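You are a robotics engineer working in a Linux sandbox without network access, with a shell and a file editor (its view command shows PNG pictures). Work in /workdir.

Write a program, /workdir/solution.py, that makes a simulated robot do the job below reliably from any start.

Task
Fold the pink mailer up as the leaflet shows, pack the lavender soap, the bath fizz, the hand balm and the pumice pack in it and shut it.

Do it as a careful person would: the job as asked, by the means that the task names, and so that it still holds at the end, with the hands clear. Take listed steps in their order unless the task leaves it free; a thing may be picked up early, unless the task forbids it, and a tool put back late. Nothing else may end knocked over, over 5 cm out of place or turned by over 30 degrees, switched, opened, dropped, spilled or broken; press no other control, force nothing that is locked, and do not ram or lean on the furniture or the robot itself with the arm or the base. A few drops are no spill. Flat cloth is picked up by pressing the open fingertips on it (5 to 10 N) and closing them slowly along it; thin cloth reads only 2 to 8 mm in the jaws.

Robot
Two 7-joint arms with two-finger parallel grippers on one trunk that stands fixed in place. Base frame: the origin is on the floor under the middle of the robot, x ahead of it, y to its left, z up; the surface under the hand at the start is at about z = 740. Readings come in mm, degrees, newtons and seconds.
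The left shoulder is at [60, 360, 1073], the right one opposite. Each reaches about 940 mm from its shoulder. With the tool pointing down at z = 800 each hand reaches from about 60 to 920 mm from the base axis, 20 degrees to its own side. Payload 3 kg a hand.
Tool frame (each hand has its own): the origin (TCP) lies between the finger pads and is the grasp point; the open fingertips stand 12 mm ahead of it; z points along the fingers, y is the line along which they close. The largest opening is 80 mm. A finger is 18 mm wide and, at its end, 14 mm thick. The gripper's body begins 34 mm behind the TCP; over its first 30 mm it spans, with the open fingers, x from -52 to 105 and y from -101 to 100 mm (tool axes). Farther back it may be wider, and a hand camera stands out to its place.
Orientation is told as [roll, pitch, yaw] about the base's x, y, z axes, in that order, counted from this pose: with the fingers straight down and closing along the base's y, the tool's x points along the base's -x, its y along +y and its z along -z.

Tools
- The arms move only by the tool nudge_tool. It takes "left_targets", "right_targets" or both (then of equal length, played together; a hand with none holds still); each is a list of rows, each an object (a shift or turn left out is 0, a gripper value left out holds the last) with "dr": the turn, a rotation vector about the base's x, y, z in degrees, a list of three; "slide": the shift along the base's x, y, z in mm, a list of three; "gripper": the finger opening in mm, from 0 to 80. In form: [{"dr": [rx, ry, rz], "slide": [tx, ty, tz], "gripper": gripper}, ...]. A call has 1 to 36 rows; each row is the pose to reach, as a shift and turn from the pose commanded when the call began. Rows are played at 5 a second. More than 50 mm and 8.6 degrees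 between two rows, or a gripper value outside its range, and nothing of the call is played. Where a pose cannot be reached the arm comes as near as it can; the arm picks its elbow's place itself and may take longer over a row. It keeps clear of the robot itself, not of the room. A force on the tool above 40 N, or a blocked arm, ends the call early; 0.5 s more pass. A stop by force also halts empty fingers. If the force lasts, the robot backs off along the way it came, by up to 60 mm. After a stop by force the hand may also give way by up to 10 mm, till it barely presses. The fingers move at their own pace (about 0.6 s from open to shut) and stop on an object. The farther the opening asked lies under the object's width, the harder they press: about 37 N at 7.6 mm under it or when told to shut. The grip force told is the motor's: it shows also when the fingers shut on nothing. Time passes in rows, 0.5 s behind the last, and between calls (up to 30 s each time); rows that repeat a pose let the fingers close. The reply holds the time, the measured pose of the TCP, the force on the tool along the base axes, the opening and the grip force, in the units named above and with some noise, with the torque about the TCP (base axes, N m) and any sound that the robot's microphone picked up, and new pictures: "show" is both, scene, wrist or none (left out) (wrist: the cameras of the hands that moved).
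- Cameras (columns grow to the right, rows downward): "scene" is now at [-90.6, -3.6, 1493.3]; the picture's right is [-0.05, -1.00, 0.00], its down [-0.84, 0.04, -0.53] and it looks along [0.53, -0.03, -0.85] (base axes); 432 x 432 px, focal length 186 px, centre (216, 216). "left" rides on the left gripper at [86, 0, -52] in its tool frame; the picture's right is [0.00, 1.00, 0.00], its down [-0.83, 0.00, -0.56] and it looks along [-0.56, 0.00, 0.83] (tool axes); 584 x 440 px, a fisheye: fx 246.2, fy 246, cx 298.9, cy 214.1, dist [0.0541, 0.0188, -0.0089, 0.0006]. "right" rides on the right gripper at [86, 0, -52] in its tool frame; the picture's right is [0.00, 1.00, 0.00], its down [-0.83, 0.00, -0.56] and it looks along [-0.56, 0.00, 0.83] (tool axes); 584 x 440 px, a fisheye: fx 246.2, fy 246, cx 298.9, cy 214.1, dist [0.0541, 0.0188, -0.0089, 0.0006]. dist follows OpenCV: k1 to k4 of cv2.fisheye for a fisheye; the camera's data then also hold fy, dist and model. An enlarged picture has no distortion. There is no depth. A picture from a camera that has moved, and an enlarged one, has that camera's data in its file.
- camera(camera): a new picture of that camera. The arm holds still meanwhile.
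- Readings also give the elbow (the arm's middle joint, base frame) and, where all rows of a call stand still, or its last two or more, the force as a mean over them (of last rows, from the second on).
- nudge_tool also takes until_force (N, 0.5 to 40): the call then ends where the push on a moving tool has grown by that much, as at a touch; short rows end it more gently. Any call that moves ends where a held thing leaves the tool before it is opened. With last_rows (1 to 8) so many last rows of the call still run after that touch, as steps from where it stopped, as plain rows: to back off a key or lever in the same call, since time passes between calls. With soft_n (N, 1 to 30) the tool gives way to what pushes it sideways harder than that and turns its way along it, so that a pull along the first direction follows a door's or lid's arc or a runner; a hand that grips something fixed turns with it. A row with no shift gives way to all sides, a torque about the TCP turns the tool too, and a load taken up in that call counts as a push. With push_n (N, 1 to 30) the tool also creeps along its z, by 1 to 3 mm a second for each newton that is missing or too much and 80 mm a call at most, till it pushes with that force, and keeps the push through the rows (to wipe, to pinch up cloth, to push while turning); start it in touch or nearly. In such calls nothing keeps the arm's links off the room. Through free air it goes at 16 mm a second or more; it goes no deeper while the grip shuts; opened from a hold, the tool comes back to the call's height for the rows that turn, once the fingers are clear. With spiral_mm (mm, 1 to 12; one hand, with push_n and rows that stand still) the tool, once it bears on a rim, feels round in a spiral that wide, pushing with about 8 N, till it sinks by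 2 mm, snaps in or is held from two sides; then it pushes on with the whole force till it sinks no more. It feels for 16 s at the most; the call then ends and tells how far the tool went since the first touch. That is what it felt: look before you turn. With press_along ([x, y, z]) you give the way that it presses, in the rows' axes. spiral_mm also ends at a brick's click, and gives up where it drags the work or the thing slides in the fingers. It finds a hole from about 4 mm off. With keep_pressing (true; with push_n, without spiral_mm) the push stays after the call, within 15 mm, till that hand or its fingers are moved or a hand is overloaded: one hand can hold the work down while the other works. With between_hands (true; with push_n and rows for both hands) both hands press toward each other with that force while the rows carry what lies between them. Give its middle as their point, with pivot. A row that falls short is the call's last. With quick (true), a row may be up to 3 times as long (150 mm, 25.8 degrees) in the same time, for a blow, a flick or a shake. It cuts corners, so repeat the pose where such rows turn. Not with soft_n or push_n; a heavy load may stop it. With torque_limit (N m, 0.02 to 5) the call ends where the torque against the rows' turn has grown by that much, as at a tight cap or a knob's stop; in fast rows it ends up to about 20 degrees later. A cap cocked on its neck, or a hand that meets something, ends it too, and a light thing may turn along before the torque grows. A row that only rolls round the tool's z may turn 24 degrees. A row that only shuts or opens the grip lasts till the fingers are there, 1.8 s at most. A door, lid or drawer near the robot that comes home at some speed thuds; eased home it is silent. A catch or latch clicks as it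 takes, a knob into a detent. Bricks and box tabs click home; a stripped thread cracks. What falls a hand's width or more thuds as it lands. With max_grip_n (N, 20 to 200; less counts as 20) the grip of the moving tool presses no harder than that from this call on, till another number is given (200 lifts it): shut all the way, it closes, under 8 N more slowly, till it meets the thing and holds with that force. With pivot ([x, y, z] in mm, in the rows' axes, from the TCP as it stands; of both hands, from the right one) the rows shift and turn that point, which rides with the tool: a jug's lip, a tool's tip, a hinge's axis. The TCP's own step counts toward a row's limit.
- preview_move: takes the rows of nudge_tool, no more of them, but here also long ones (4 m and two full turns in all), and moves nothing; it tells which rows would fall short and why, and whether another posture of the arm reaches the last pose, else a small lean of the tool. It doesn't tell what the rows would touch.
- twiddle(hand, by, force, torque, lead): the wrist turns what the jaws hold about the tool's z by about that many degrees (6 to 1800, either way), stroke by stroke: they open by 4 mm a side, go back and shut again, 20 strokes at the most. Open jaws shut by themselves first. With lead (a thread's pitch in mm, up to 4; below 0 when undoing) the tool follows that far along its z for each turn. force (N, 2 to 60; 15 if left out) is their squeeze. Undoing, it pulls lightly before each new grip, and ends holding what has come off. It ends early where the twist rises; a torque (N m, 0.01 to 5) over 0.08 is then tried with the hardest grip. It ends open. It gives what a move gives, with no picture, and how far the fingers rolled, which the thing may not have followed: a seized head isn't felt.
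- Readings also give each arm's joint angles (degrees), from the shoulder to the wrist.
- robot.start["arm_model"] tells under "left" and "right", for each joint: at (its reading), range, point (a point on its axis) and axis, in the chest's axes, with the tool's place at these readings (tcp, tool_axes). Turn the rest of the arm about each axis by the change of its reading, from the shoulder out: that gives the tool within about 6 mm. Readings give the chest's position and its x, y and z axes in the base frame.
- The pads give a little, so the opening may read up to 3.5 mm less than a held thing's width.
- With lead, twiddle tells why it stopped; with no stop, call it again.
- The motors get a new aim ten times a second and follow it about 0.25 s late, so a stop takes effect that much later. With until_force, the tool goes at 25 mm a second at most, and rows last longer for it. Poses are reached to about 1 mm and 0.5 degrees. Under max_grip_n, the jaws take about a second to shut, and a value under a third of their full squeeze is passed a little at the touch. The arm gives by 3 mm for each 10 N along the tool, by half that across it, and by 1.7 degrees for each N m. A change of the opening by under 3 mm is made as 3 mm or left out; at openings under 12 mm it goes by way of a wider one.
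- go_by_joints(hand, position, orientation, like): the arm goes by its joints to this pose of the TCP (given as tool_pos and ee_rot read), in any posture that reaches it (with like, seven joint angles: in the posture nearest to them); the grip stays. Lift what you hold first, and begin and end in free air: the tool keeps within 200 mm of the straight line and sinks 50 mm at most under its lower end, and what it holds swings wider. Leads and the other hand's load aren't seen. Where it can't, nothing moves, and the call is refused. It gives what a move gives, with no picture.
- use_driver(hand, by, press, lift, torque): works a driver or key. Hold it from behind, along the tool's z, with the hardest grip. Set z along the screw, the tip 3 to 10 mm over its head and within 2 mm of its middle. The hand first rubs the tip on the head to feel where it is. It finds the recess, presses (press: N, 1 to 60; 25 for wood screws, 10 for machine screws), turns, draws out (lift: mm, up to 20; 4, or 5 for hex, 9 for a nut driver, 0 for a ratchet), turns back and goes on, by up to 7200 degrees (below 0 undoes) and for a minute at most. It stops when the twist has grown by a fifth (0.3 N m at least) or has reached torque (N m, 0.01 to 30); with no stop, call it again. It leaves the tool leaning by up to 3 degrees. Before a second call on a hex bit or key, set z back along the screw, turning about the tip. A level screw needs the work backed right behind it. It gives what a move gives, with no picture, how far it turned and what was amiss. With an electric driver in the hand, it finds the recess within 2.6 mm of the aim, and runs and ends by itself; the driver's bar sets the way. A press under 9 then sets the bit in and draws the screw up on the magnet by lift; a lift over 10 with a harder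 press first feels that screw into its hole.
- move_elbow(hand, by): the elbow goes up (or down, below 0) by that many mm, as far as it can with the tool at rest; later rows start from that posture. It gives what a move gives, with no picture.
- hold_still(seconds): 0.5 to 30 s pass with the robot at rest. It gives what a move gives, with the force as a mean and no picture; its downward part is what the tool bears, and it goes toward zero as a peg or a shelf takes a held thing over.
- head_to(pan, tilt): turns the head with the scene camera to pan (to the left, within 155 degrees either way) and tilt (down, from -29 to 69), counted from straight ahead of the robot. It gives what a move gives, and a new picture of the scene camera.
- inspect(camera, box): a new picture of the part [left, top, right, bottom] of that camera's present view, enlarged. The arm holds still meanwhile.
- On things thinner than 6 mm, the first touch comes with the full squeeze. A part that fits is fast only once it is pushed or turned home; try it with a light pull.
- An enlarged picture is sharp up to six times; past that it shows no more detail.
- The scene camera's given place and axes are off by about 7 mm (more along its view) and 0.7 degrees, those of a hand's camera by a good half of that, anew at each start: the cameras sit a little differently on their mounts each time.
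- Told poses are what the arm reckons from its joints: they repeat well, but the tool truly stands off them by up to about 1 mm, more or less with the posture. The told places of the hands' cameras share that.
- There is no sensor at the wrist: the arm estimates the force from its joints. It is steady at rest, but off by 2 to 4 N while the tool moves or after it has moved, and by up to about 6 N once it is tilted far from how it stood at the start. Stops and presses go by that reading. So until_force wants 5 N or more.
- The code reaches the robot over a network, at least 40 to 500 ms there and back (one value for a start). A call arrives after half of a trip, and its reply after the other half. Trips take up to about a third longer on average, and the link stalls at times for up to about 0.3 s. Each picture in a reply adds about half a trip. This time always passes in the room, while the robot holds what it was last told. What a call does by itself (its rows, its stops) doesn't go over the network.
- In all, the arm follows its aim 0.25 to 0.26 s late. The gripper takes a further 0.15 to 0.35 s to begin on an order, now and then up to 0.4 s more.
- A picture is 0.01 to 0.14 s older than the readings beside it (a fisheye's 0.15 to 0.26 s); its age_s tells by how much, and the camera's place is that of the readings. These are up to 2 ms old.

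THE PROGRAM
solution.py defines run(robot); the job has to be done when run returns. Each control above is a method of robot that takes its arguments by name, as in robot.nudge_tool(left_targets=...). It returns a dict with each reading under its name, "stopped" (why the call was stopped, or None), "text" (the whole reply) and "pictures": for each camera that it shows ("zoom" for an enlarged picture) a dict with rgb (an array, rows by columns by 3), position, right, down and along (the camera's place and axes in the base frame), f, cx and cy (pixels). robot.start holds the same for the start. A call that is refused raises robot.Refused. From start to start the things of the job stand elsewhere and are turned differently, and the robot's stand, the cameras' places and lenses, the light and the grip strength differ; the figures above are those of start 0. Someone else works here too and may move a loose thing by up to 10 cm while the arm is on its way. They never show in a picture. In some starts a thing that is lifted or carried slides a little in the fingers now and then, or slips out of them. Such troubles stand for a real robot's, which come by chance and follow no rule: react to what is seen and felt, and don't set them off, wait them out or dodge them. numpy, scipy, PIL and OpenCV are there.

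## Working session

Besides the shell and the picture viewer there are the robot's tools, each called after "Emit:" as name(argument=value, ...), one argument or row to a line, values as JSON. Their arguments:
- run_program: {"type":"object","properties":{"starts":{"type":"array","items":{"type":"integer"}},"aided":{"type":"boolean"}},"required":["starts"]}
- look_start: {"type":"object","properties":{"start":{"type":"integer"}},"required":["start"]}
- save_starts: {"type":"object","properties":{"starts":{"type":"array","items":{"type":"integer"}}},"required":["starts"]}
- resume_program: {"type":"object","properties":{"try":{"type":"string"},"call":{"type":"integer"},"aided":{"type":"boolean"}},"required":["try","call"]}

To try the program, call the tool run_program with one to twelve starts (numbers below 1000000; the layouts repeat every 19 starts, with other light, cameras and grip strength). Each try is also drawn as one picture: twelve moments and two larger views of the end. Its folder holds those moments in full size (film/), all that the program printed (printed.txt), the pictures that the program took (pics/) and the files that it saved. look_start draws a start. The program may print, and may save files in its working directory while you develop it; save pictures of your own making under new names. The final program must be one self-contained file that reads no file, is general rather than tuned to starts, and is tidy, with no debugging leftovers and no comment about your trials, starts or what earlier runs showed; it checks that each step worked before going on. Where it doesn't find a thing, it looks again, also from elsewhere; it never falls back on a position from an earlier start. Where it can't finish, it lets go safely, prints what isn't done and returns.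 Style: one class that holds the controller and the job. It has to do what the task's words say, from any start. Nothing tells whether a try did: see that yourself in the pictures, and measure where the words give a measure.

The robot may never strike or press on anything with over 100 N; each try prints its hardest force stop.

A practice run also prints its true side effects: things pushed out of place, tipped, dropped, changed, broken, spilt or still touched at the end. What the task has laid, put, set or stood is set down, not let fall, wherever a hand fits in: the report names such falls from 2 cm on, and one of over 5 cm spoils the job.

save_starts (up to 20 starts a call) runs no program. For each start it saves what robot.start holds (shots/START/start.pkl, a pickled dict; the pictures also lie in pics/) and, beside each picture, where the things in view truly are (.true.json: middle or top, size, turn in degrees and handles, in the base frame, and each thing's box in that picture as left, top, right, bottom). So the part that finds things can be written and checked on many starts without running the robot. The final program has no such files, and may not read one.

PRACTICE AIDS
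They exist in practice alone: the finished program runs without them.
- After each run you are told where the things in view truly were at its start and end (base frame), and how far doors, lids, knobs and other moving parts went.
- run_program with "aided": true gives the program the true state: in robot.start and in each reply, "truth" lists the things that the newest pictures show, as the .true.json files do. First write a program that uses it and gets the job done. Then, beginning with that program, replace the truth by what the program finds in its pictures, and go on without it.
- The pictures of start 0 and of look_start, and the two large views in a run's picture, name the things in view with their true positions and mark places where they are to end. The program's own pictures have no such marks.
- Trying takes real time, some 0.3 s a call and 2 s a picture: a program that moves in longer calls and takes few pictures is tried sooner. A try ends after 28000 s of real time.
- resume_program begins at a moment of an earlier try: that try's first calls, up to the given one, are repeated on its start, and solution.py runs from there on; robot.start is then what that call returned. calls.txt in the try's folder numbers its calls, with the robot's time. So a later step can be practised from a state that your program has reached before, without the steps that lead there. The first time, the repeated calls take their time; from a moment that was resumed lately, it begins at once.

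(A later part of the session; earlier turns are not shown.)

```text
truly, at the end (base frame, mm): pink mailer middle [475.0, 2.0, 741.0], turned -88.0 degrees; pink mailer left wall top middle [472.0, 98.0, 799.0], turned to 90.5 degrees (shut 90.0, open 0.0); pink mailer right wall top middle [478.0, -93.0, 800.0], turned to 90.2 degrees (shut 90.0, open 0.0); pink mailer left outer wall middle [471.0, 101.0, 771.0], turned to 89.5 degrees (shut 90.0, open 0.0); pink mailer right front ear middle [448.0, -94.0, 769.0], turned to 89.4 degrees (shut 90.0, open 0.0); pink mailer right outer wall middle [478.0, -96.0, 771.0], turned to 89.5 degrees (shut 90.0, open 0.0); pink mailer left inner wall middle [472.0, 94.0, 771.0], turned to 88.8 degrees (shut 90.0, open 0.0); pink mailer left lid wing middle [473.0, 86.0, 776.0], turned to 99.4 degrees (shut 90.0, open 0.0); pink mailer right inner wall middle [477.0, -89.0, 771.0], turned to 89.1 degrees (shut 90.0, open 0.0); pink mailer right lid wing middle [478.0, -80.0, 777.0], turned to 103.3 degrees (shut 90.0, open 0.0); pink mailer lid middle [475.0, 2.0, 797.0], turned to 91.5 degrees (shut 90.0, open 0.0); pink mailer front wall middle [423.0, 1.0, 770.0], turned to 89.3 degrees (shut 90.0, open 0.0); pink mailer tuck flap middle [426.0, 1.0, 769.0], turned to 88.1 degrees (shut 90.0, open 0.0); pink mailer back wall middle [525.0, 4.0, 771.0], turned to 91.2 degrees (shut 90.0, open 0.0)
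truly, parts that move: pink mailer right inner wall turns from 90 (shut) to 0 (open) degrees: -0 at the start, -0 to 108.3 on the way, 89.1 at the end; pink mailer right wall top turns from 90 (shut) to 0 (open) degrees: -0 at the start, -0 to 99.1 on the way, 90.2 at the end; pink mailer right outer wall turns from 90 (shut) to 0 (open) degrees: -0 at the start, -0 to 90.4 on the way, 89.5 at the end; pink mailer right back ear turns from 90 (shut) to 0 (open) degrees: 0 at the start, -6.4 to 144.9 on the way, 89.5 at the end; pink mailer left back ear turns from 90 (shut) to 0 (open) degrees: 0 at the start, -6.4 to 152.5 on the way, 89.5 at the end; pink mailer right front ear turns from 90 (shut) to 0 (open) degrees: -0 at the start, -33.7 to 162.4 on the way, 89.4 at the end; pink mailer left lid wing turns from 90 (shut) to 0 (open) degrees: 0 at the start, 0 to 172 on the way, 99.4 at the end; pink mailer left inner wall turns from 90 (shut) to 0 (open) degrees: -0 at the start, -0 to 108.4 on the way, 88.8 at the end
Could not put the gifts aside: the fingers met something
The mailer is folded, packed and shut.
t=647

start 47: the program ran to its end; ended at 658 s after 398 calls; force stops 3, the hardest at 40 N; side effects: none; picture: runs/078_start47/film.png
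truly, at the start (base frame, mm): pink mailer middle [453.0, 72.0, 741.0], turned -116.0 degrees; lavender soap middle [398.0, 348.0, 749.0], turned 56.0 degrees; pink mailer inside top [456.0, 70.0, 743.0], turned -116.0 degrees; bath fizz middle [505.0, 395.0, 749.0], turned 9.0 degrees; hand balm middle [416.0, -242.0, 749.0], turned -168.0 degrees; pumice pack middle [494.0, -249.0, 749.0], turned 83.0 degrees; pink mailer tuck flap middle [664.0, -29.0, 741.0], turned to -0.0 degrees (shut 90.0, open 0.0); pink mailer right lid wing middle [550.0, -94.0, 741.0], turned to 0.0 degrees (shut 90.0, open 0.0); mailer leaflet middle [839.0, 11.0, 873.0], turned -84.0 degrees; pink mailer lid middle [597.0, 3.0, 741.0], turned to -0.0 degrees (shut 90.0, open 0.0); pink mailer left inner wall middle [535.0, 245.0, 741.0], turned to -0.0 degrees (shut 90.0, open 0.0); pink mailer left front ear middle [432.0, 212.0, 741.0], turned to -0.0 degrees (shut 90.0, open 0.0); pink mailer left wall top middle [521.0, 216.0, 741.0], turned to -0.0 degrees (shut 90.0, open 0.0); pink mailer right back ear middle [473.0, -68.0, 741.0], turned to 0.0 degrees (shut 90.0, open 0.0); pink mailer left outer wall middle [508.0, 187.0, 741.0], turned to -0.0 degrees (shut 90.0, open 0.0); pink mailer back wall middle [525.0, 37.0, 741.0], turned to -0.0 degrees (shut 90.0, open 0.0)
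truly, at the end (base frame, mm): pink mailer middle [471.0, 5.0, 741.0], turned -90.0 degrees; pink mailer left wall top middle [471.0, 100.0, 800.0], turned to 90.4 degrees (shut 90.0, open 0.0); pink mailer right wall top middle [472.0, -90.0, 800.0], turned to 90.0 degrees (shut 90.0, open 0.0); pink mailer left outer wall middle [471.0, 103.0, 771.0], turned to 89.5 degrees (shut 90.0, open 0.0); pink mailer left inner wall middle [471.0, 96.0, 771.0], turned to 88.9 degrees (shut 90.0, open 0.0); pink mailer left lid wing middle [472.0, 88.0, 776.0], turned to 99.3 degrees (shut 90.0, open 0.0); pink mailer right outer wall middle [472.0, -94.0, 771.0], turned to 89.5 degrees (shut 90.0, open 0.0); pink mailer right front ear middle [442.0, -90.0, 769.0], turned to 89.4 degrees (shut 90.0, open 0.0); pink mailer right inner wall middle [472.0, -87.0, 771.0], turned to 89.2 degrees (shut 90.0, open 0.0); pink mailer right lid wing middle [473.0, -77.0, 777.0], turned to 103.3 degrees (shut 90.0, open 0.0); pink mailer lid middle [472.0, 5.0, 797.0], turned to 91.5 degrees (shut 90.0, open 0.0); pink mailer front wall middle [419.0, 5.0, 770.0], turned to 89.3 degrees (shut 90.0, open 0.0); pink mailer tuck flap middle [422.0, 5.0, 769.0], turned to 88.0 degrees (shut 90.0, open 0.0); pink mailer back wall middle [522.0, 5.0, 771.0], turned to 91.2 degrees (shut 90.0, open 0.0)
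truly, parts that move: pink mailer tuck flap turns from 90 (shut) to 0 (open) degrees: -0 at the start, -0 to 112.9 on the way, 88 at the end; pink mailer right lid wing turns from 90 (shut) to 0 (open) degrees: 0 at the start, -0.5 to 172 on the way, 103.3 at the end; pink mailer lid turns from 90 (shut) to 0 (open) degrees: -0 at the start, -24.2 to 91.5 on the way, 91.5 at the end; pink mailer left inner wall turns from 90 (shut) to 0 (open) degrees: -0 at the start, -0 to 109.3 on the way, 88.9 at the end; pink mailer left front ear turns from 90 (shut) to 0 (open) degrees: -0 at the start, -26.4 to 167.3 on the way, 89.4 at the end; pink mailer left wall top turns from 90 (shut) to 0 (open) degrees: -0 at the start, -0 to 99 on the way, 90.4 at the end; pink mailer right back ear turns from 90 (shut) to 0 (open) degrees: 0 at the start, -1.2 to 144.7 on the way, 89.4 at the end; pink mailer left outer wall turns from 90 (shut) to 0 (open) degrees: -0 at the start, -0 to 90.5 on the way, 89.5 at the end
Could not put the gifts aside: the lavender soap is not between the fingers
Could not raise the front and back walls: stopped in row 9 (right hand): the force on the tool passed its limit at 40 N (the readings are from after the stop); the commanded pose is now the measured one
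Could not raise the front and back walls: stopped in row 8 (right hand): the force on the tool passed its limit at 40 N (the readings are from after the stop); the commanded pose is now the measured one
Could not pack the bath fizz: stopped in row 1 (left hand): the held thing left the tool; the commanded pose is now the measured one
The mailer is folded, packed and shut.
t=658

start 50: the program ran to its end; ended at 515 s after 317 calls; force stops 0; side effects: none; picture: runs/078_start50/film.png
truly, at the start (base frame, mm): pink mailer middle [493.0, -82.0, 741.0], turned 107.0 degrees; lavender soap middle [500.0, 249.0, 749.0], turned -88.0 degrees; pink mailer inside top [489.0, -83.0, 743.0], turned 107.0 degrees; bath fizz middle [478.0, 389.0, 749.0], turned -168.0 degrees; hand balm middle [440.0, -358.0, 749.0], turned -151.0 degrees; pumice pack middle [497.0, -429.0, 749.0], turned -175.0 degrees; pink mailer left inner wall middle [549.0, -265.0, 741.0], turned to -0.0 degrees (shut 90.0, open 0.0); pink mailer left back ear middle [451.0, -217.0, 741.0], turned to 0.0 degrees (shut 90.0, open 0.0); pink mailer left wall top middle [540.0, -235.0, 741.0], turned to -0.0 degrees (shut 90.0, open 0.0); pink mailer left outer wall middle [530.0, -204.0, 741.0], turned to -0.0 degrees (shut 90.0, open 0.0); pink mailer left lid wing middle [372.0, -232.0, 741.0], turned to 0.0 degrees (shut 90.0, open 0.0); pink mailer left front ear middle [603.0, -171.0, 741.0], turned to -0.0 degrees (shut 90.0, open 0.0); pink mailer right inner wall middle [437.0, 101.0, 741.0], turned to 0.0 degrees (shut 90.0, open 0.0); pink mailer right wall top middle [446.0, 71.0, 741.0], turned to -0.0 degrees (shut 90.0, open 0.0); pink mailer right front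 ear middle [534.0, 53.0, 741.0], turned to -0.0 degrees (shut 90.0, open 0.0); pink mailer back wall middle [416.0, -106.0, 741.0], turned to -0.0 degrees (shut 90.0, open 0.0)
truly, at the end (base frame, mm): pink mailer middle [480.0, 6.0, 741.0], turned -91.0 degrees; pink mailer left wall top middle [481.0, 101.0, 800.0], turned to 89.8 degrees (shut 90.0, open 0.0); pink mailer right wall top middle [479.0, -89.0, 800.0], turned to 90.3 degrees (shut 90.0, open 0.0); pink mailer left outer wall middle [481.0, 105.0, 771.0], turned to 89.5 degrees (shut 90.0, open 0.0); pink mailer left inner wall middle [481.0, 97.0, 771.0], turned to 89.4 degrees (shut 90.0, open 0.0); pink mailer left lid wing middle [482.0, 90.0, 776.0], turned to 97.5 degrees (shut 90.0, open 0.0); pink mailer right outer wall middle [479.0, -93.0, 771.0], turned to 89.5 degrees (shut 90.0, open 0.0); pink mailer right inner wall middle [479.0, -85.0, 771.0], turned to 89.0 degrees (shut 90.0, open 0.0); pink mailer right lid wing middle [480.0, -76.0, 777.0], turned to 103.3 degrees (shut 90.0, open 0.0); pink mailer lid middle [480.0, 6.0, 797.0], turned to 91.5 degrees (shut 90.0, open 0.0); pink mailer front wall middle [428.0, 7.0, 770.0], turned to 89.2 degrees (shut 90.0, open 0.0); pink mailer tuck flap middle [431.0, 7.0, 769.0], turned to 88.1 degrees (shut 90.0, open 0.0); pink mailer back wall middle [531.0, 5.0, 771.0], turned to 91.2 degrees (shut 90.0, open 0.0)
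truly, parts that move: pink mailer left inner wall turns from 90 (shut) to 0 (open) degrees: -0 at the start, -0 to 109.6 on the way, 89.4 at the end; pink mailer left back ear turns from 90 (shut) to 0 (open) degrees: 0 at the start, -9.9 to 152.1 on the way, 89.5 at the end; pink mailer left wall top turns from 90 (shut) to 0 (open) degrees: -0 at the start, -0 to 98.3 on the way, 89.8 at the end; pink mailer left outer wall turns from 90 (shut) to 0 (open) degrees: -0 at the start, -0 to 90.5 on the way, 89.5 at the end; pink mailer left lid wing turns from 90 (shut) to 0 (open) degrees: 0 at the start, -0.5 to 172 on the way, 97.5 at the end; pink mailer left front ear turns from 90 (shut) to 0 (open) degrees: -0 at the start, -18 to 164.7 on the way, 89.4 at the end; pink mailer right inner wall turns from 90 (shut) to 0 (open) degrees: 0 at the start, 0 to 108 on the way, 89 at the end; pink mailer right wall top turns from 90 (shut) to 0 (open) degrees: -0 at the start, -0 to 99.1 on the way, 90.3 at the end
Could not put the gifts aside: the hand balm is not between the fingers
The mailer is folded, packed and shut.
t=514

start 51: the program ran to its end; ended at 512 s after 298 calls; force stops 0; side effects: none; picture: runs/078_start51/film.png
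truly, at the start (base frame, mm): pink mailer middle [586.0, 15.0, 741.0], turned -122.0 degrees; lavender soap middle [518.0, 279.0, 749.0], turned -26.0 degrees; pink mailer inside top [589.0, 13.0, 743.0], turned -122.0 degrees; bath fizz middle [675.0, 409.0, 749.0], turned 59.0 degrees; hand balm middle [583.0, -277.0, 749.0], turned 21.0 degrees; pumice pack middle [576.0, -360.0, 749.0], turned 49.0 degrees; pink mailer left front ear middle [582.0, 157.0, 741.0], turned to -0.0 degrees (shut 90.0, open 0.0); pink mailer left outer wall middle [654.0, 123.0, 741.0], turned to -0.0 degrees (shut 90.0, open 0.0); pink mailer left wall top middle [672.0, 150.0, 741.0], turned to -0.0 degrees (shut 90.0, open 0.0); pink mailer front wall middle [518.0, 58.0, 741.0], turned to 0.0 degrees (shut 90.0, open 0.0); pink mailer left inner wall middle [688.0, 177.0, 741.0], turned to -0.0 degrees (shut 90.0, open 0.0); pink mailer right inner wall middle [483.0, -146.0, 741.0], turned to 0.0 degrees (shut 90.0, open 0.0); pink mailer right wall top middle [500.0, -120.0, 741.0], turned to -0.0 degrees (shut 90.0, open 0.0); pink mailer left back ear middle [716.0, 72.0, 741.0], turned to 0.0 degrees (shut 90.0, open 0.0); pink mailer right back ear middle [590.0, -126.0, 741.0], turned to 0.0 degrees (shut 90.0, open 0.0); pink mailer right outer wall middle [517.0, -92.0, 741.0], turned to -0.0 degrees (shut 90.0, open 0.0)
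truly, at the end (base frame, mm): pink mailer middle [509.0, 10.0, 741.0], turned -91.0 degrees; pink mailer left wall top middle [511.0, 105.0, 800.0], turned to 90.4 degrees (shut 90.0, open 0.0); pink mailer right wall top middle [508.0, -85.0, 800.0], turned to 90.1 degrees (shut 90.0, open 0.0); pink mailer left outer wall middle [511.0, 109.0, 771.0], turned to 89.5 degrees (shut 90.0, open 0.0); pink mailer left inner wall middle [511.0, 102.0, 771.0], turned to 88.9 degrees (shut 90.0, open 0.0); pink mailer left lid wing middle [512.0, 94.0, 776.0], turned to 97.8 degrees (shut 90.0, open 0.0); pink mailer right front ear middle [478.0, -84.0, 769.0], turned to 89.4 degrees (shut 90.0, open 0.0); pink mailer right outer wall middle [508.0, -88.0, 771.0], turned to 89.5 degrees (shut 90.0, open 0.0); pink mailer right inner wall middle [508.0, -81.0, 771.0], turned to 89.1 degrees (shut 90.0, open 0.0); pink mailer right lid wing middle [509.0, -72.0, 777.0], turned to 103.3 degrees (shut 90.0, open 0.0); pink mailer lid middle [510.0, 10.0, 797.0], turned to 91.5 degrees (shut 90.0, open 0.0); pink mailer front wall middle [457.0, 11.0, 770.0], turned to 89.3 degrees (shut 90.0, open 0.0); pink mailer tuck flap middle [460.0, 11.0, 769.0], turned to 88.1 degrees (shut 90.0, open 0.0); pink mailer back wall middle [560.0, 9.0, 771.0], turned to 91.2 degrees (shut 90.0, open 0.0)
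truly, parts that move: pink mailer left front ear turns from 90 (shut) to 0 (open) degrees: -0 at the start, -34.9 to 168.5 on the way, 89.4 at the end; pink mailer left outer wall turns from 90 (shut) to 0 (open) degrees: -0 at the start, -0 to 90.4 on the way, 89.5 at the end; pink mailer left wall top turns from 90 (shut) to 0 (open) degrees: -0 at the start, -0 to 99.4 on the way, 90.4 at the end; pink mailer front wall turns from 90 (shut) to 0 (open) degrees: 0 at the start, 0 to 150.1 on the way, 89.3 at the end; pink mailer left inner wall turns from 90 (shut) to 0 (open) degrees: -0 at the start, -0 to 109.5 on the way, 88.9 at the end; pink mailer right inner wall turns from 90 (shut) to 0 (open) degrees: 0 at the start, 0 to 107.4 on the way, 89.1 at the end; pink mailer right wall top turns from 90 (shut) to 0 (open) degrees: -0 at the start, -0 to 99 on the way, 90.1 at the end; pink mailer left back ear turns from 90 (shut) to 0 (open) degrees: 0 at the start, -7.5 to 150 on the way, 89.5 at the end
The mailer is folded, packed and shut.
t=511

start 52: the program ran to its end; ended at 732 s after 404 calls; force stops 2, the hardest at 40 N; side effects: none; picture: runs/078_start52/film.png
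truly, at the start (base frame, mm): pink mailer middle [576.0, -143.0, 741.0], turned 59.0 degrees; lavender soap middle [444.0, 363.0, 749.0], turned -24.0 degrees; pink mailer inside top [573.0, -141.0, 743.0], turned 59.0 degrees; bath fizz middle [522.0, 152.0, 749.0], turned 16.0 degrees; hand balm middle [381.0, -276.0, 749.0], turned -27.0 degrees; pumice pack middle [515.0, -481.0, 749.0], turned 13.0 degrees; pink mailer right lid wing middle [496.0, 33.0, 741.0], turned to 0.0 degrees (shut 90.0, open 0.0); pink mailer right back ear middle [570.0, -1.0, 741.0], turned to 0.0 degrees (shut 90.0, open 0.0); pink mailer right inner wall middle [676.0, 21.0, 741.0], turned to -0.0 degrees (shut 90.0, open 0.0); pink mailer right wall top middle [660.0, -6.0, 741.0], turned to -0.0 degrees (shut 90.0, open 0.0); pink mailer right outer wall middle [643.0, -34.0, 741.0], turned to -0.0 degrees (shut 90.0, open 0.0); pink mailer left inner wall middle [477.0, -306.0, 741.0], turned to -0.0 degrees (shut 90.0, open 0.0); pink mailer left wall top middle [493.0, -279.0, 741.0], turned to -0.0 degrees (shut 90.0, open 0.0); pink mailer left outer wall middle [510.0, -251.0, 741.0], turned to -0.0 degrees (shut 90.0, open 0.0); pink mailer lid middle [440.0, -60.0, 741.0], turned to -0.0 degrees (shut 90.0, open 0.0); pink mailer left front ear middle [583.0, -284.0, 741.0], turned to -0.0 degrees (shut 90.0, open 0.0)
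truly, at the end (base frame, mm): pink mailer middle [482.0, 0.0, 741.0], turned -92.0 degrees; pink mailer right wall top middle [479.0, -95.0, 800.0], turned to 90.3 degrees (shut 90.0, open 0.0); pink mailer left wall top middle [486.0, 96.0, 799.0], turned to 90.7 degrees (shut 90.0, open 0.0); pink mailer right outer wall middle [479.0, -98.0, 771.0], turned to 89.5 degrees (shut 90.0, open 0.0); pink mailer left outer wall middle [486.0, 99.0, 771.0], turned to 89.5 degrees (shut 90.0, open 0.0); pink mailer right inner wall middle [479.0, -91.0, 771.0], turned to 89.0 degrees (shut 90.0, open 0.0); pink mailer left inner wall middle [485.0, 92.0, 771.0], turned to 88.6 degrees (shut 90.0, open 0.0); pink mailer left lid wing middle [486.0, 84.0, 776.0], turned to 98.1 degrees (shut 90.0, open 0.0); pink mailer right lid wing middle [480.0, -82.0, 777.0], turned to 103.2 degrees (shut 90.0, open 0.0); pink mailer lid middle [483.0, 0.0, 797.0], turned to 91.5 degrees (shut 90.0, open 0.0); pink mailer front wall middle [430.0, 2.0, 770.0], turned to 89.3 degrees (shut 90.0, open 0.0); pink mailer tuck flap middle [433.0, 2.0, 769.0], turned to 88.1 degrees (shut 90.0, open 0.0); pink mailer back wall middle [533.0, -1.0, 771.0], turned to 91.2 degrees (shut 90.0, open 0.0)
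truly, parts that move: pink mailer right lid wing turns from 90 (shut) to 0 (open) degrees: 0 at the start, 0 to 172 on the way, 103.2 at the end; pink mailer right back ear turns from 90 (shut) to 0 (open) degrees: 0 at the start, -2.6 to 154.4 on the way, 89.5 at the end; pink mailer right inner wall turns from 90 (shut) to 0 (open) degrees: -0 at the start, -0 to 107.7 on the way, 89 at the end; pink mailer right wall top turns from 90 (shut) to 0 (open) degrees: -0 at the start, -0 to 98.9 on the way, 90.3 at the end; pink mailer right outer wall turns from 90 (shut) to 0 (open) degrees: -0 at the start, -0 to 90.5 on the way, 89.5 at the end; pink mailer left inner wall turns from 90 (shut) to 0 (open) degrees: -0 at the start, -0 to 108.5 on the way, 88.6 at the end; pink mailer left wall top turns from 90 (shut) to 0 (open) degrees: -0 at the start, -0 to 99.2 on the way, 90.7 at the end; pink mailer left outer wall turns from 90 (shut) to 0 (open) degrees: -0 at the start, -0 to 90.4 on the way, 89.5 at the end
Could not raise the front and back walls: stopped in row 6 (left hand): the force on the tool passed its limit at 40 N (the readings are from after the stop); the commanded pose is now the measured one
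Could not raise the front and back walls: stopped in row 7 (left hand): the force on the tool passed its limit at 40 N (the readings are from after the stop); the commanded pose is now the measured one
Could not pack the bath fizz: stopped in row 9 (left hand): the held thing left the tool; the commanded pose is now the measured one
Could not pack the hand balm: the hand balm is not between the fingers
Could not shut the lid: stopped in row 6 (left hand): the held thing left the tool; the commanded pose is now the measured one
The mailer is folded, packed and shut.
t=731

start 54: the program ran to its end; ended at 561 s after 351 calls; force stops 1, the hardest at 40 N; side effects: none; picture: runs/078_start54/film.png
truly, at the start (base frame, mm): pink mailer middle [491.0, -85.0, 741.0], turned -154.0 degrees; lavender soap middle [367.0, 335.0, 749.0], turned -147.0 degrees; pink mailer inside top [493.0, -89.0, 743.0], turned -154.0 degrees; bath fizz middle [636.0, 137.0, 749.0], turned -174.0 degrees; hand balm middle [341.0, -428.0, 749.0], turned 168.0 degrees; pumice pack middle [483.0, -463.0, 749.0], turned -64.0 degrees; pink mailer left front ear middle [562.0, 37.0, 741.0], turned to -0.0 degrees (shut 90.0, open 0.0); pink mailer right lid wing middle [463.0, -276.0, 741.0], turned to 0.0 degrees (shut 90.0, open 0.0); pink mailer front wall middle [456.0, -13.0, 741.0], turned to 0.0 degrees (shut 90.0, open 0.0); pink mailer tuck flap middle [593.0, -297.0, 741.0], turned to -0.0 degrees (shut 90.0, open 0.0); pink mailer lid middle [560.0, -229.0, 741.0], turned to -0.0 degrees (shut 90.0, open 0.0); pink mailer right back ear middle [420.0, -207.0, 741.0], turned to 0.0 degrees (shut 90.0, open 0.0); pink mailer back wall middle [526.0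, -158.0, 741.0], turned to -0.0 degrees (shut 90.0, open 0.0); pink mailer left outer wall middle [606.0, -30.0, 741.0], turned to -0.0 degrees (shut 90.0, open 0.0); pink mailer left wall top middle [635.0, -16.0, 741.0], turned to -0.0 degrees (shut 90.0, open 0.0); pink mailer left inner wall middle [663.0, -2.0, 741.0], turned to -0.0 degrees (shut 90.0, open 0.0)
truly, at the end (base frame, mm): pink mailer middle [470.0, 4.0, 741.0], turned -87.0 degrees; pink mailer left wall top middle [465.0, 99.0, 800.0], turned to 89.7 degrees (shut 90.0, open 0.0); pink mailer right wall top middle [475.0, -91.0, 799.0], turned to 90.6 degrees (shut 90.0, open 0.0); pink mailer left outer wall middle [465.0, 103.0, 771.0], turned to 89.5 degrees (shut 90.0, open 0.0); pink mailer left inner wall middle [465.0, 96.0, 771.0], turned to 89.6 degrees (shut 90.0, open 0.0); pink mailer left lid wing middle [467.0, 89.0, 776.0], turned to 96.8 degrees (shut 90.0, open 0.0); pink mailer right outer wall middle [475.0, -94.0, 771.0], turned to 89.5 degrees (shut 90.0, open 0.0); pink mailer right inner wall middle [475.0, -87.0, 771.0], turned to 88.7 degrees (shut 90.0, open 0.0); pink mailer right lid wing middle [475.0, -78.0, 777.0], turned to 103.3 degrees (shut 90.0, open 0.0); pink mailer lid middle [470.0, 4.0, 797.0], turned to 91.5 degrees (shut 90.0, open 0.0); pink mailer front wall middle [418.0, 2.0, 770.0], turned to 89.2 degrees (shut 90.0, open 0.0); pink mailer tuck flap middle [421.0, 2.0, 769.0], turned to 88.1 degrees (shut 90.0, open 0.0); pink mailer back wall middle [521.0, 7.0, 771.0], turned to 91.2 degrees (shut 90.0, open 0.0)
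truly, parts that move: pink mailer left front ear turns from 90 (shut) to 0 (open) degrees: -0 at the start, -22.6 to 166.3 on the way, 89.4 at the end; pink mailer right lid wing turns from 90 (shut) to 0 (open) degrees: 0 at the start, -0.8 to 172 on the way, 103.3 at the end; pink mailer front wall turns from 90 (shut) to 0 (open) degrees: 0 at the start, 0 to 146.3 on the way, 89.2 at the end; pink mailer tuck flap turns from 90 (shut) to 0 (open) degrees: -0 at the start, -0 to 114.7 on the way, 88.1 at the end; pink mailer lid turns from 90 (shut) to 0 (open) degrees: -0 at the start, -27 to 91.5 on the way, 91.5 at the end; pink mailer right back ear turns from 90 (shut) to 0 (open) degrees: 0 at the start, -7.1 to 147.3 on the way, 89.5 at the end; pink mailer back wall turns from 90 (shut) to 0 (open) degrees: -0 at the start, -0 to 139.6 on the way, 91.2 at the end; pink mailer left outer wall turns from 90 (shut) to 0 (open) degrees: -0 at the start, -0 to 90.4 on the way, 89.5 at the end
Could not put the gifts aside: stopped in row 1 (left hand): the held thing left the tool; the commanded pose is now the measured one
Could not raise the front and back walls: stopped in row 2 (right hand): the force on the tool passed its limit at 40 N (the readings are from after the stop); the commanded pose is now the measured one
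The mailer is folded, packed and shut.
t=560

start 55: the program ran to its end; ended at 547 s after 336 calls; force stops 2, the hardest at 42 N; side effects: none; picture: runs/078_start55/film.png
truly, at the start (base frame, mm): pink mailer middle [539.0, 59.0, 741.0], turned -73.0 degrees; lavender soap middle [577.0, 303.0, 749.0], turned -66.0 degrees; pink mailer inside top [543.0, 61.0, 743.0], turned -73.0 degrees; bath fizz middle [675.0, 341.0, 749.0], turned -29.0 degrees; hand balm middle [400.0, -323.0, 749.0], turned 164.0 degrees; pumice pack middle [597.0, -352.0, 749.0], turned -80.0 degrees; pink mailer left inner wall middle [482.0, 242.0, 741.0], turned to -0.0 degrees (shut 90.0, open 0.0); pink mailer left wall top middle [492.0, 212.0, 741.0], turned to -0.0 degrees (shut 90.0, open 0.0); pink mailer left outer wall middle [501.0, 181.0, 741.0], turned to -0.0 degrees (shut 90.0, open 0.0); pink mailer left back ear middle [580.0, 195.0, 741.0], turned to 0.0 degrees (shut 90.0, open 0.0); pink mailer left front ear middle [429.0, 148.0, 741.0], turned to -0.0 degrees (shut 90.0, open 0.0); pink mailer left lid wing middle [660.0, 210.0, 741.0], turned to 0.0 degrees (shut 90.0, open 0.0); pink mailer right inner wall middle [597.0, -123.0, 741.0], turned to -0.0 degrees (shut 90.0, open 0.0); pink mailer right wall top middle [587.0, -93.0, 741.0], turned to -0.0 degrees (shut 90.0, open 0.0); pink mailer right front ear middle [499.0, -76.0, 741.0], turned to -0.0 degrees (shut 90.0, open 0.0); pink mailer back wall middle [616.0, 83.0, 741.0], turned to -0.0 degrees (shut 90.0, open 0.0)
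truly, at the end (base frame, mm): pink mailer middle [467.0, -2.0, 741.0], turned -90.0 degrees; pink mailer right wall top middle [468.0, -98.0, 800.0], turned to 90.1 degrees (shut 90.0, open 0.0); pink mailer left wall top middle [467.0, 93.0, 800.0], turned to 90.1 degrees (shut 90.0, open 0.0); pink mailer right outer wall middle [468.0, -101.0, 771.0], turned to 89.5 degrees (shut 90.0, open 0.0); pink mailer left outer wall middle [466.0, 96.0, 771.0], turned to 89.5 degrees (shut 90.0, open 0.0); pink mailer right inner wall middle [468.0, -94.0, 771.0], turned to 89.2 degrees (shut 90.0, open 0.0); pink mailer right lid wing middle [469.0, -85.0, 777.0], turned to 103.3 degrees (shut 90.0, open 0.0); pink mailer left inner wall middle [467.0, 89.0, 771.0], turned to 89.2 degrees (shut 90.0, open 0.0); pink mailer left lid wing middle [468.0, 82.0, 776.0], turned to 97.3 degrees (shut 90.0, open 0.0); pink mailer lid middle [468.0, -2.0, 797.0], turned to 91.5 degrees (shut 90.0, open 0.0); pink mailer front wall middle [415.0, -3.0, 770.0], turned to 89.2 degrees (shut 90.0, open 0.0); pink mailer tuck flap middle [418.0, -3.0, 769.0], turned to 88.0 degrees (shut 90.0, open 0.0); pink mailer back wall middle [518.0, -2.0, 771.0], turned to 91.2 degrees (shut 90.0, open 0.0)
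truly, parts that move: pink mailer left inner wall turns from 90 (shut) to 0 (open) degrees: -0 at the start, -0 to 109.4 on the way, 89.2 at the end; pink mailer left wall top turns from 90 (shut) to 0 (open) degrees: -0 at the start, -0 to 99.1 on the way, 90.1 at the end; pink mailer left outer wall turns from 90 (shut) to 0 (open) degrees: -0 at the start, -0 to 90.4 on the way, 89.5 at the end; pink mailer left back ear turns from 90 (shut) to 0 (open) degrees: 0 at the start, -16.1 to 145.8 on the way, 89.5 at the end; pink mailer left front ear turns from 90 (shut) to 0 (open) degrees: -0 at the start, -24.5 to 163 on the way, 89.4 at the end; pink mailer left lid wing turns from 90 (shut) to 0 (open) degrees: 0 at the start, -0.8 to 170.9 on the way, 97.3 at the end; pink mailer right inner wall turns from 90 (shut) to 0 (open) degrees: -0 at the start, -0 to 110.1 on the way, 89.2 at the end; pink mailer right wall top turns from 90 (shut) to 0 (open) degrees: -0 at the start, -0 to 98.6 on the way, 90.1 at the end
Could not put the gifts aside: stopped in row 1 (right hand): the held thing left the tool; the commanded pose is now the measured one
The mailer is folded, packed and shut.
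t=547
```

```bash
cd /workdir; ls; ls runs | tail -30; wc -l src/*.py; cat mk.sh
```

```text
__pycache__
dev
exp.sh
mk.sh
pics
runs
shots
solution.py
src
start0
survey.py
076_start17
076_start18
076_start3
076_start4
076_start7
076_start8
077_start19
077_start20
077_start21
077_start22
077_start23
077_start24
077_start25
077_start27
077_start28
077_start30
077_start33
077_start36
078_start38
078_start39
078_start41
078_start42
078_start43
078_start45
078_start47
078_start50
078_start51
078_start52
078_start54
078_start55
  287 src/a_head.py
  178 src/b_move.py
  283 src/c_see.py
  600 src/d_job.py
   95 src/z_dev.py
 1443 total
# sh mk.sh [final]
cat src/a_head.py src/b_move.py src/c_see.py src/d_job.py > solution.py
[ "$1" = final ] || cat src/z_dev.py >> solution.py
```

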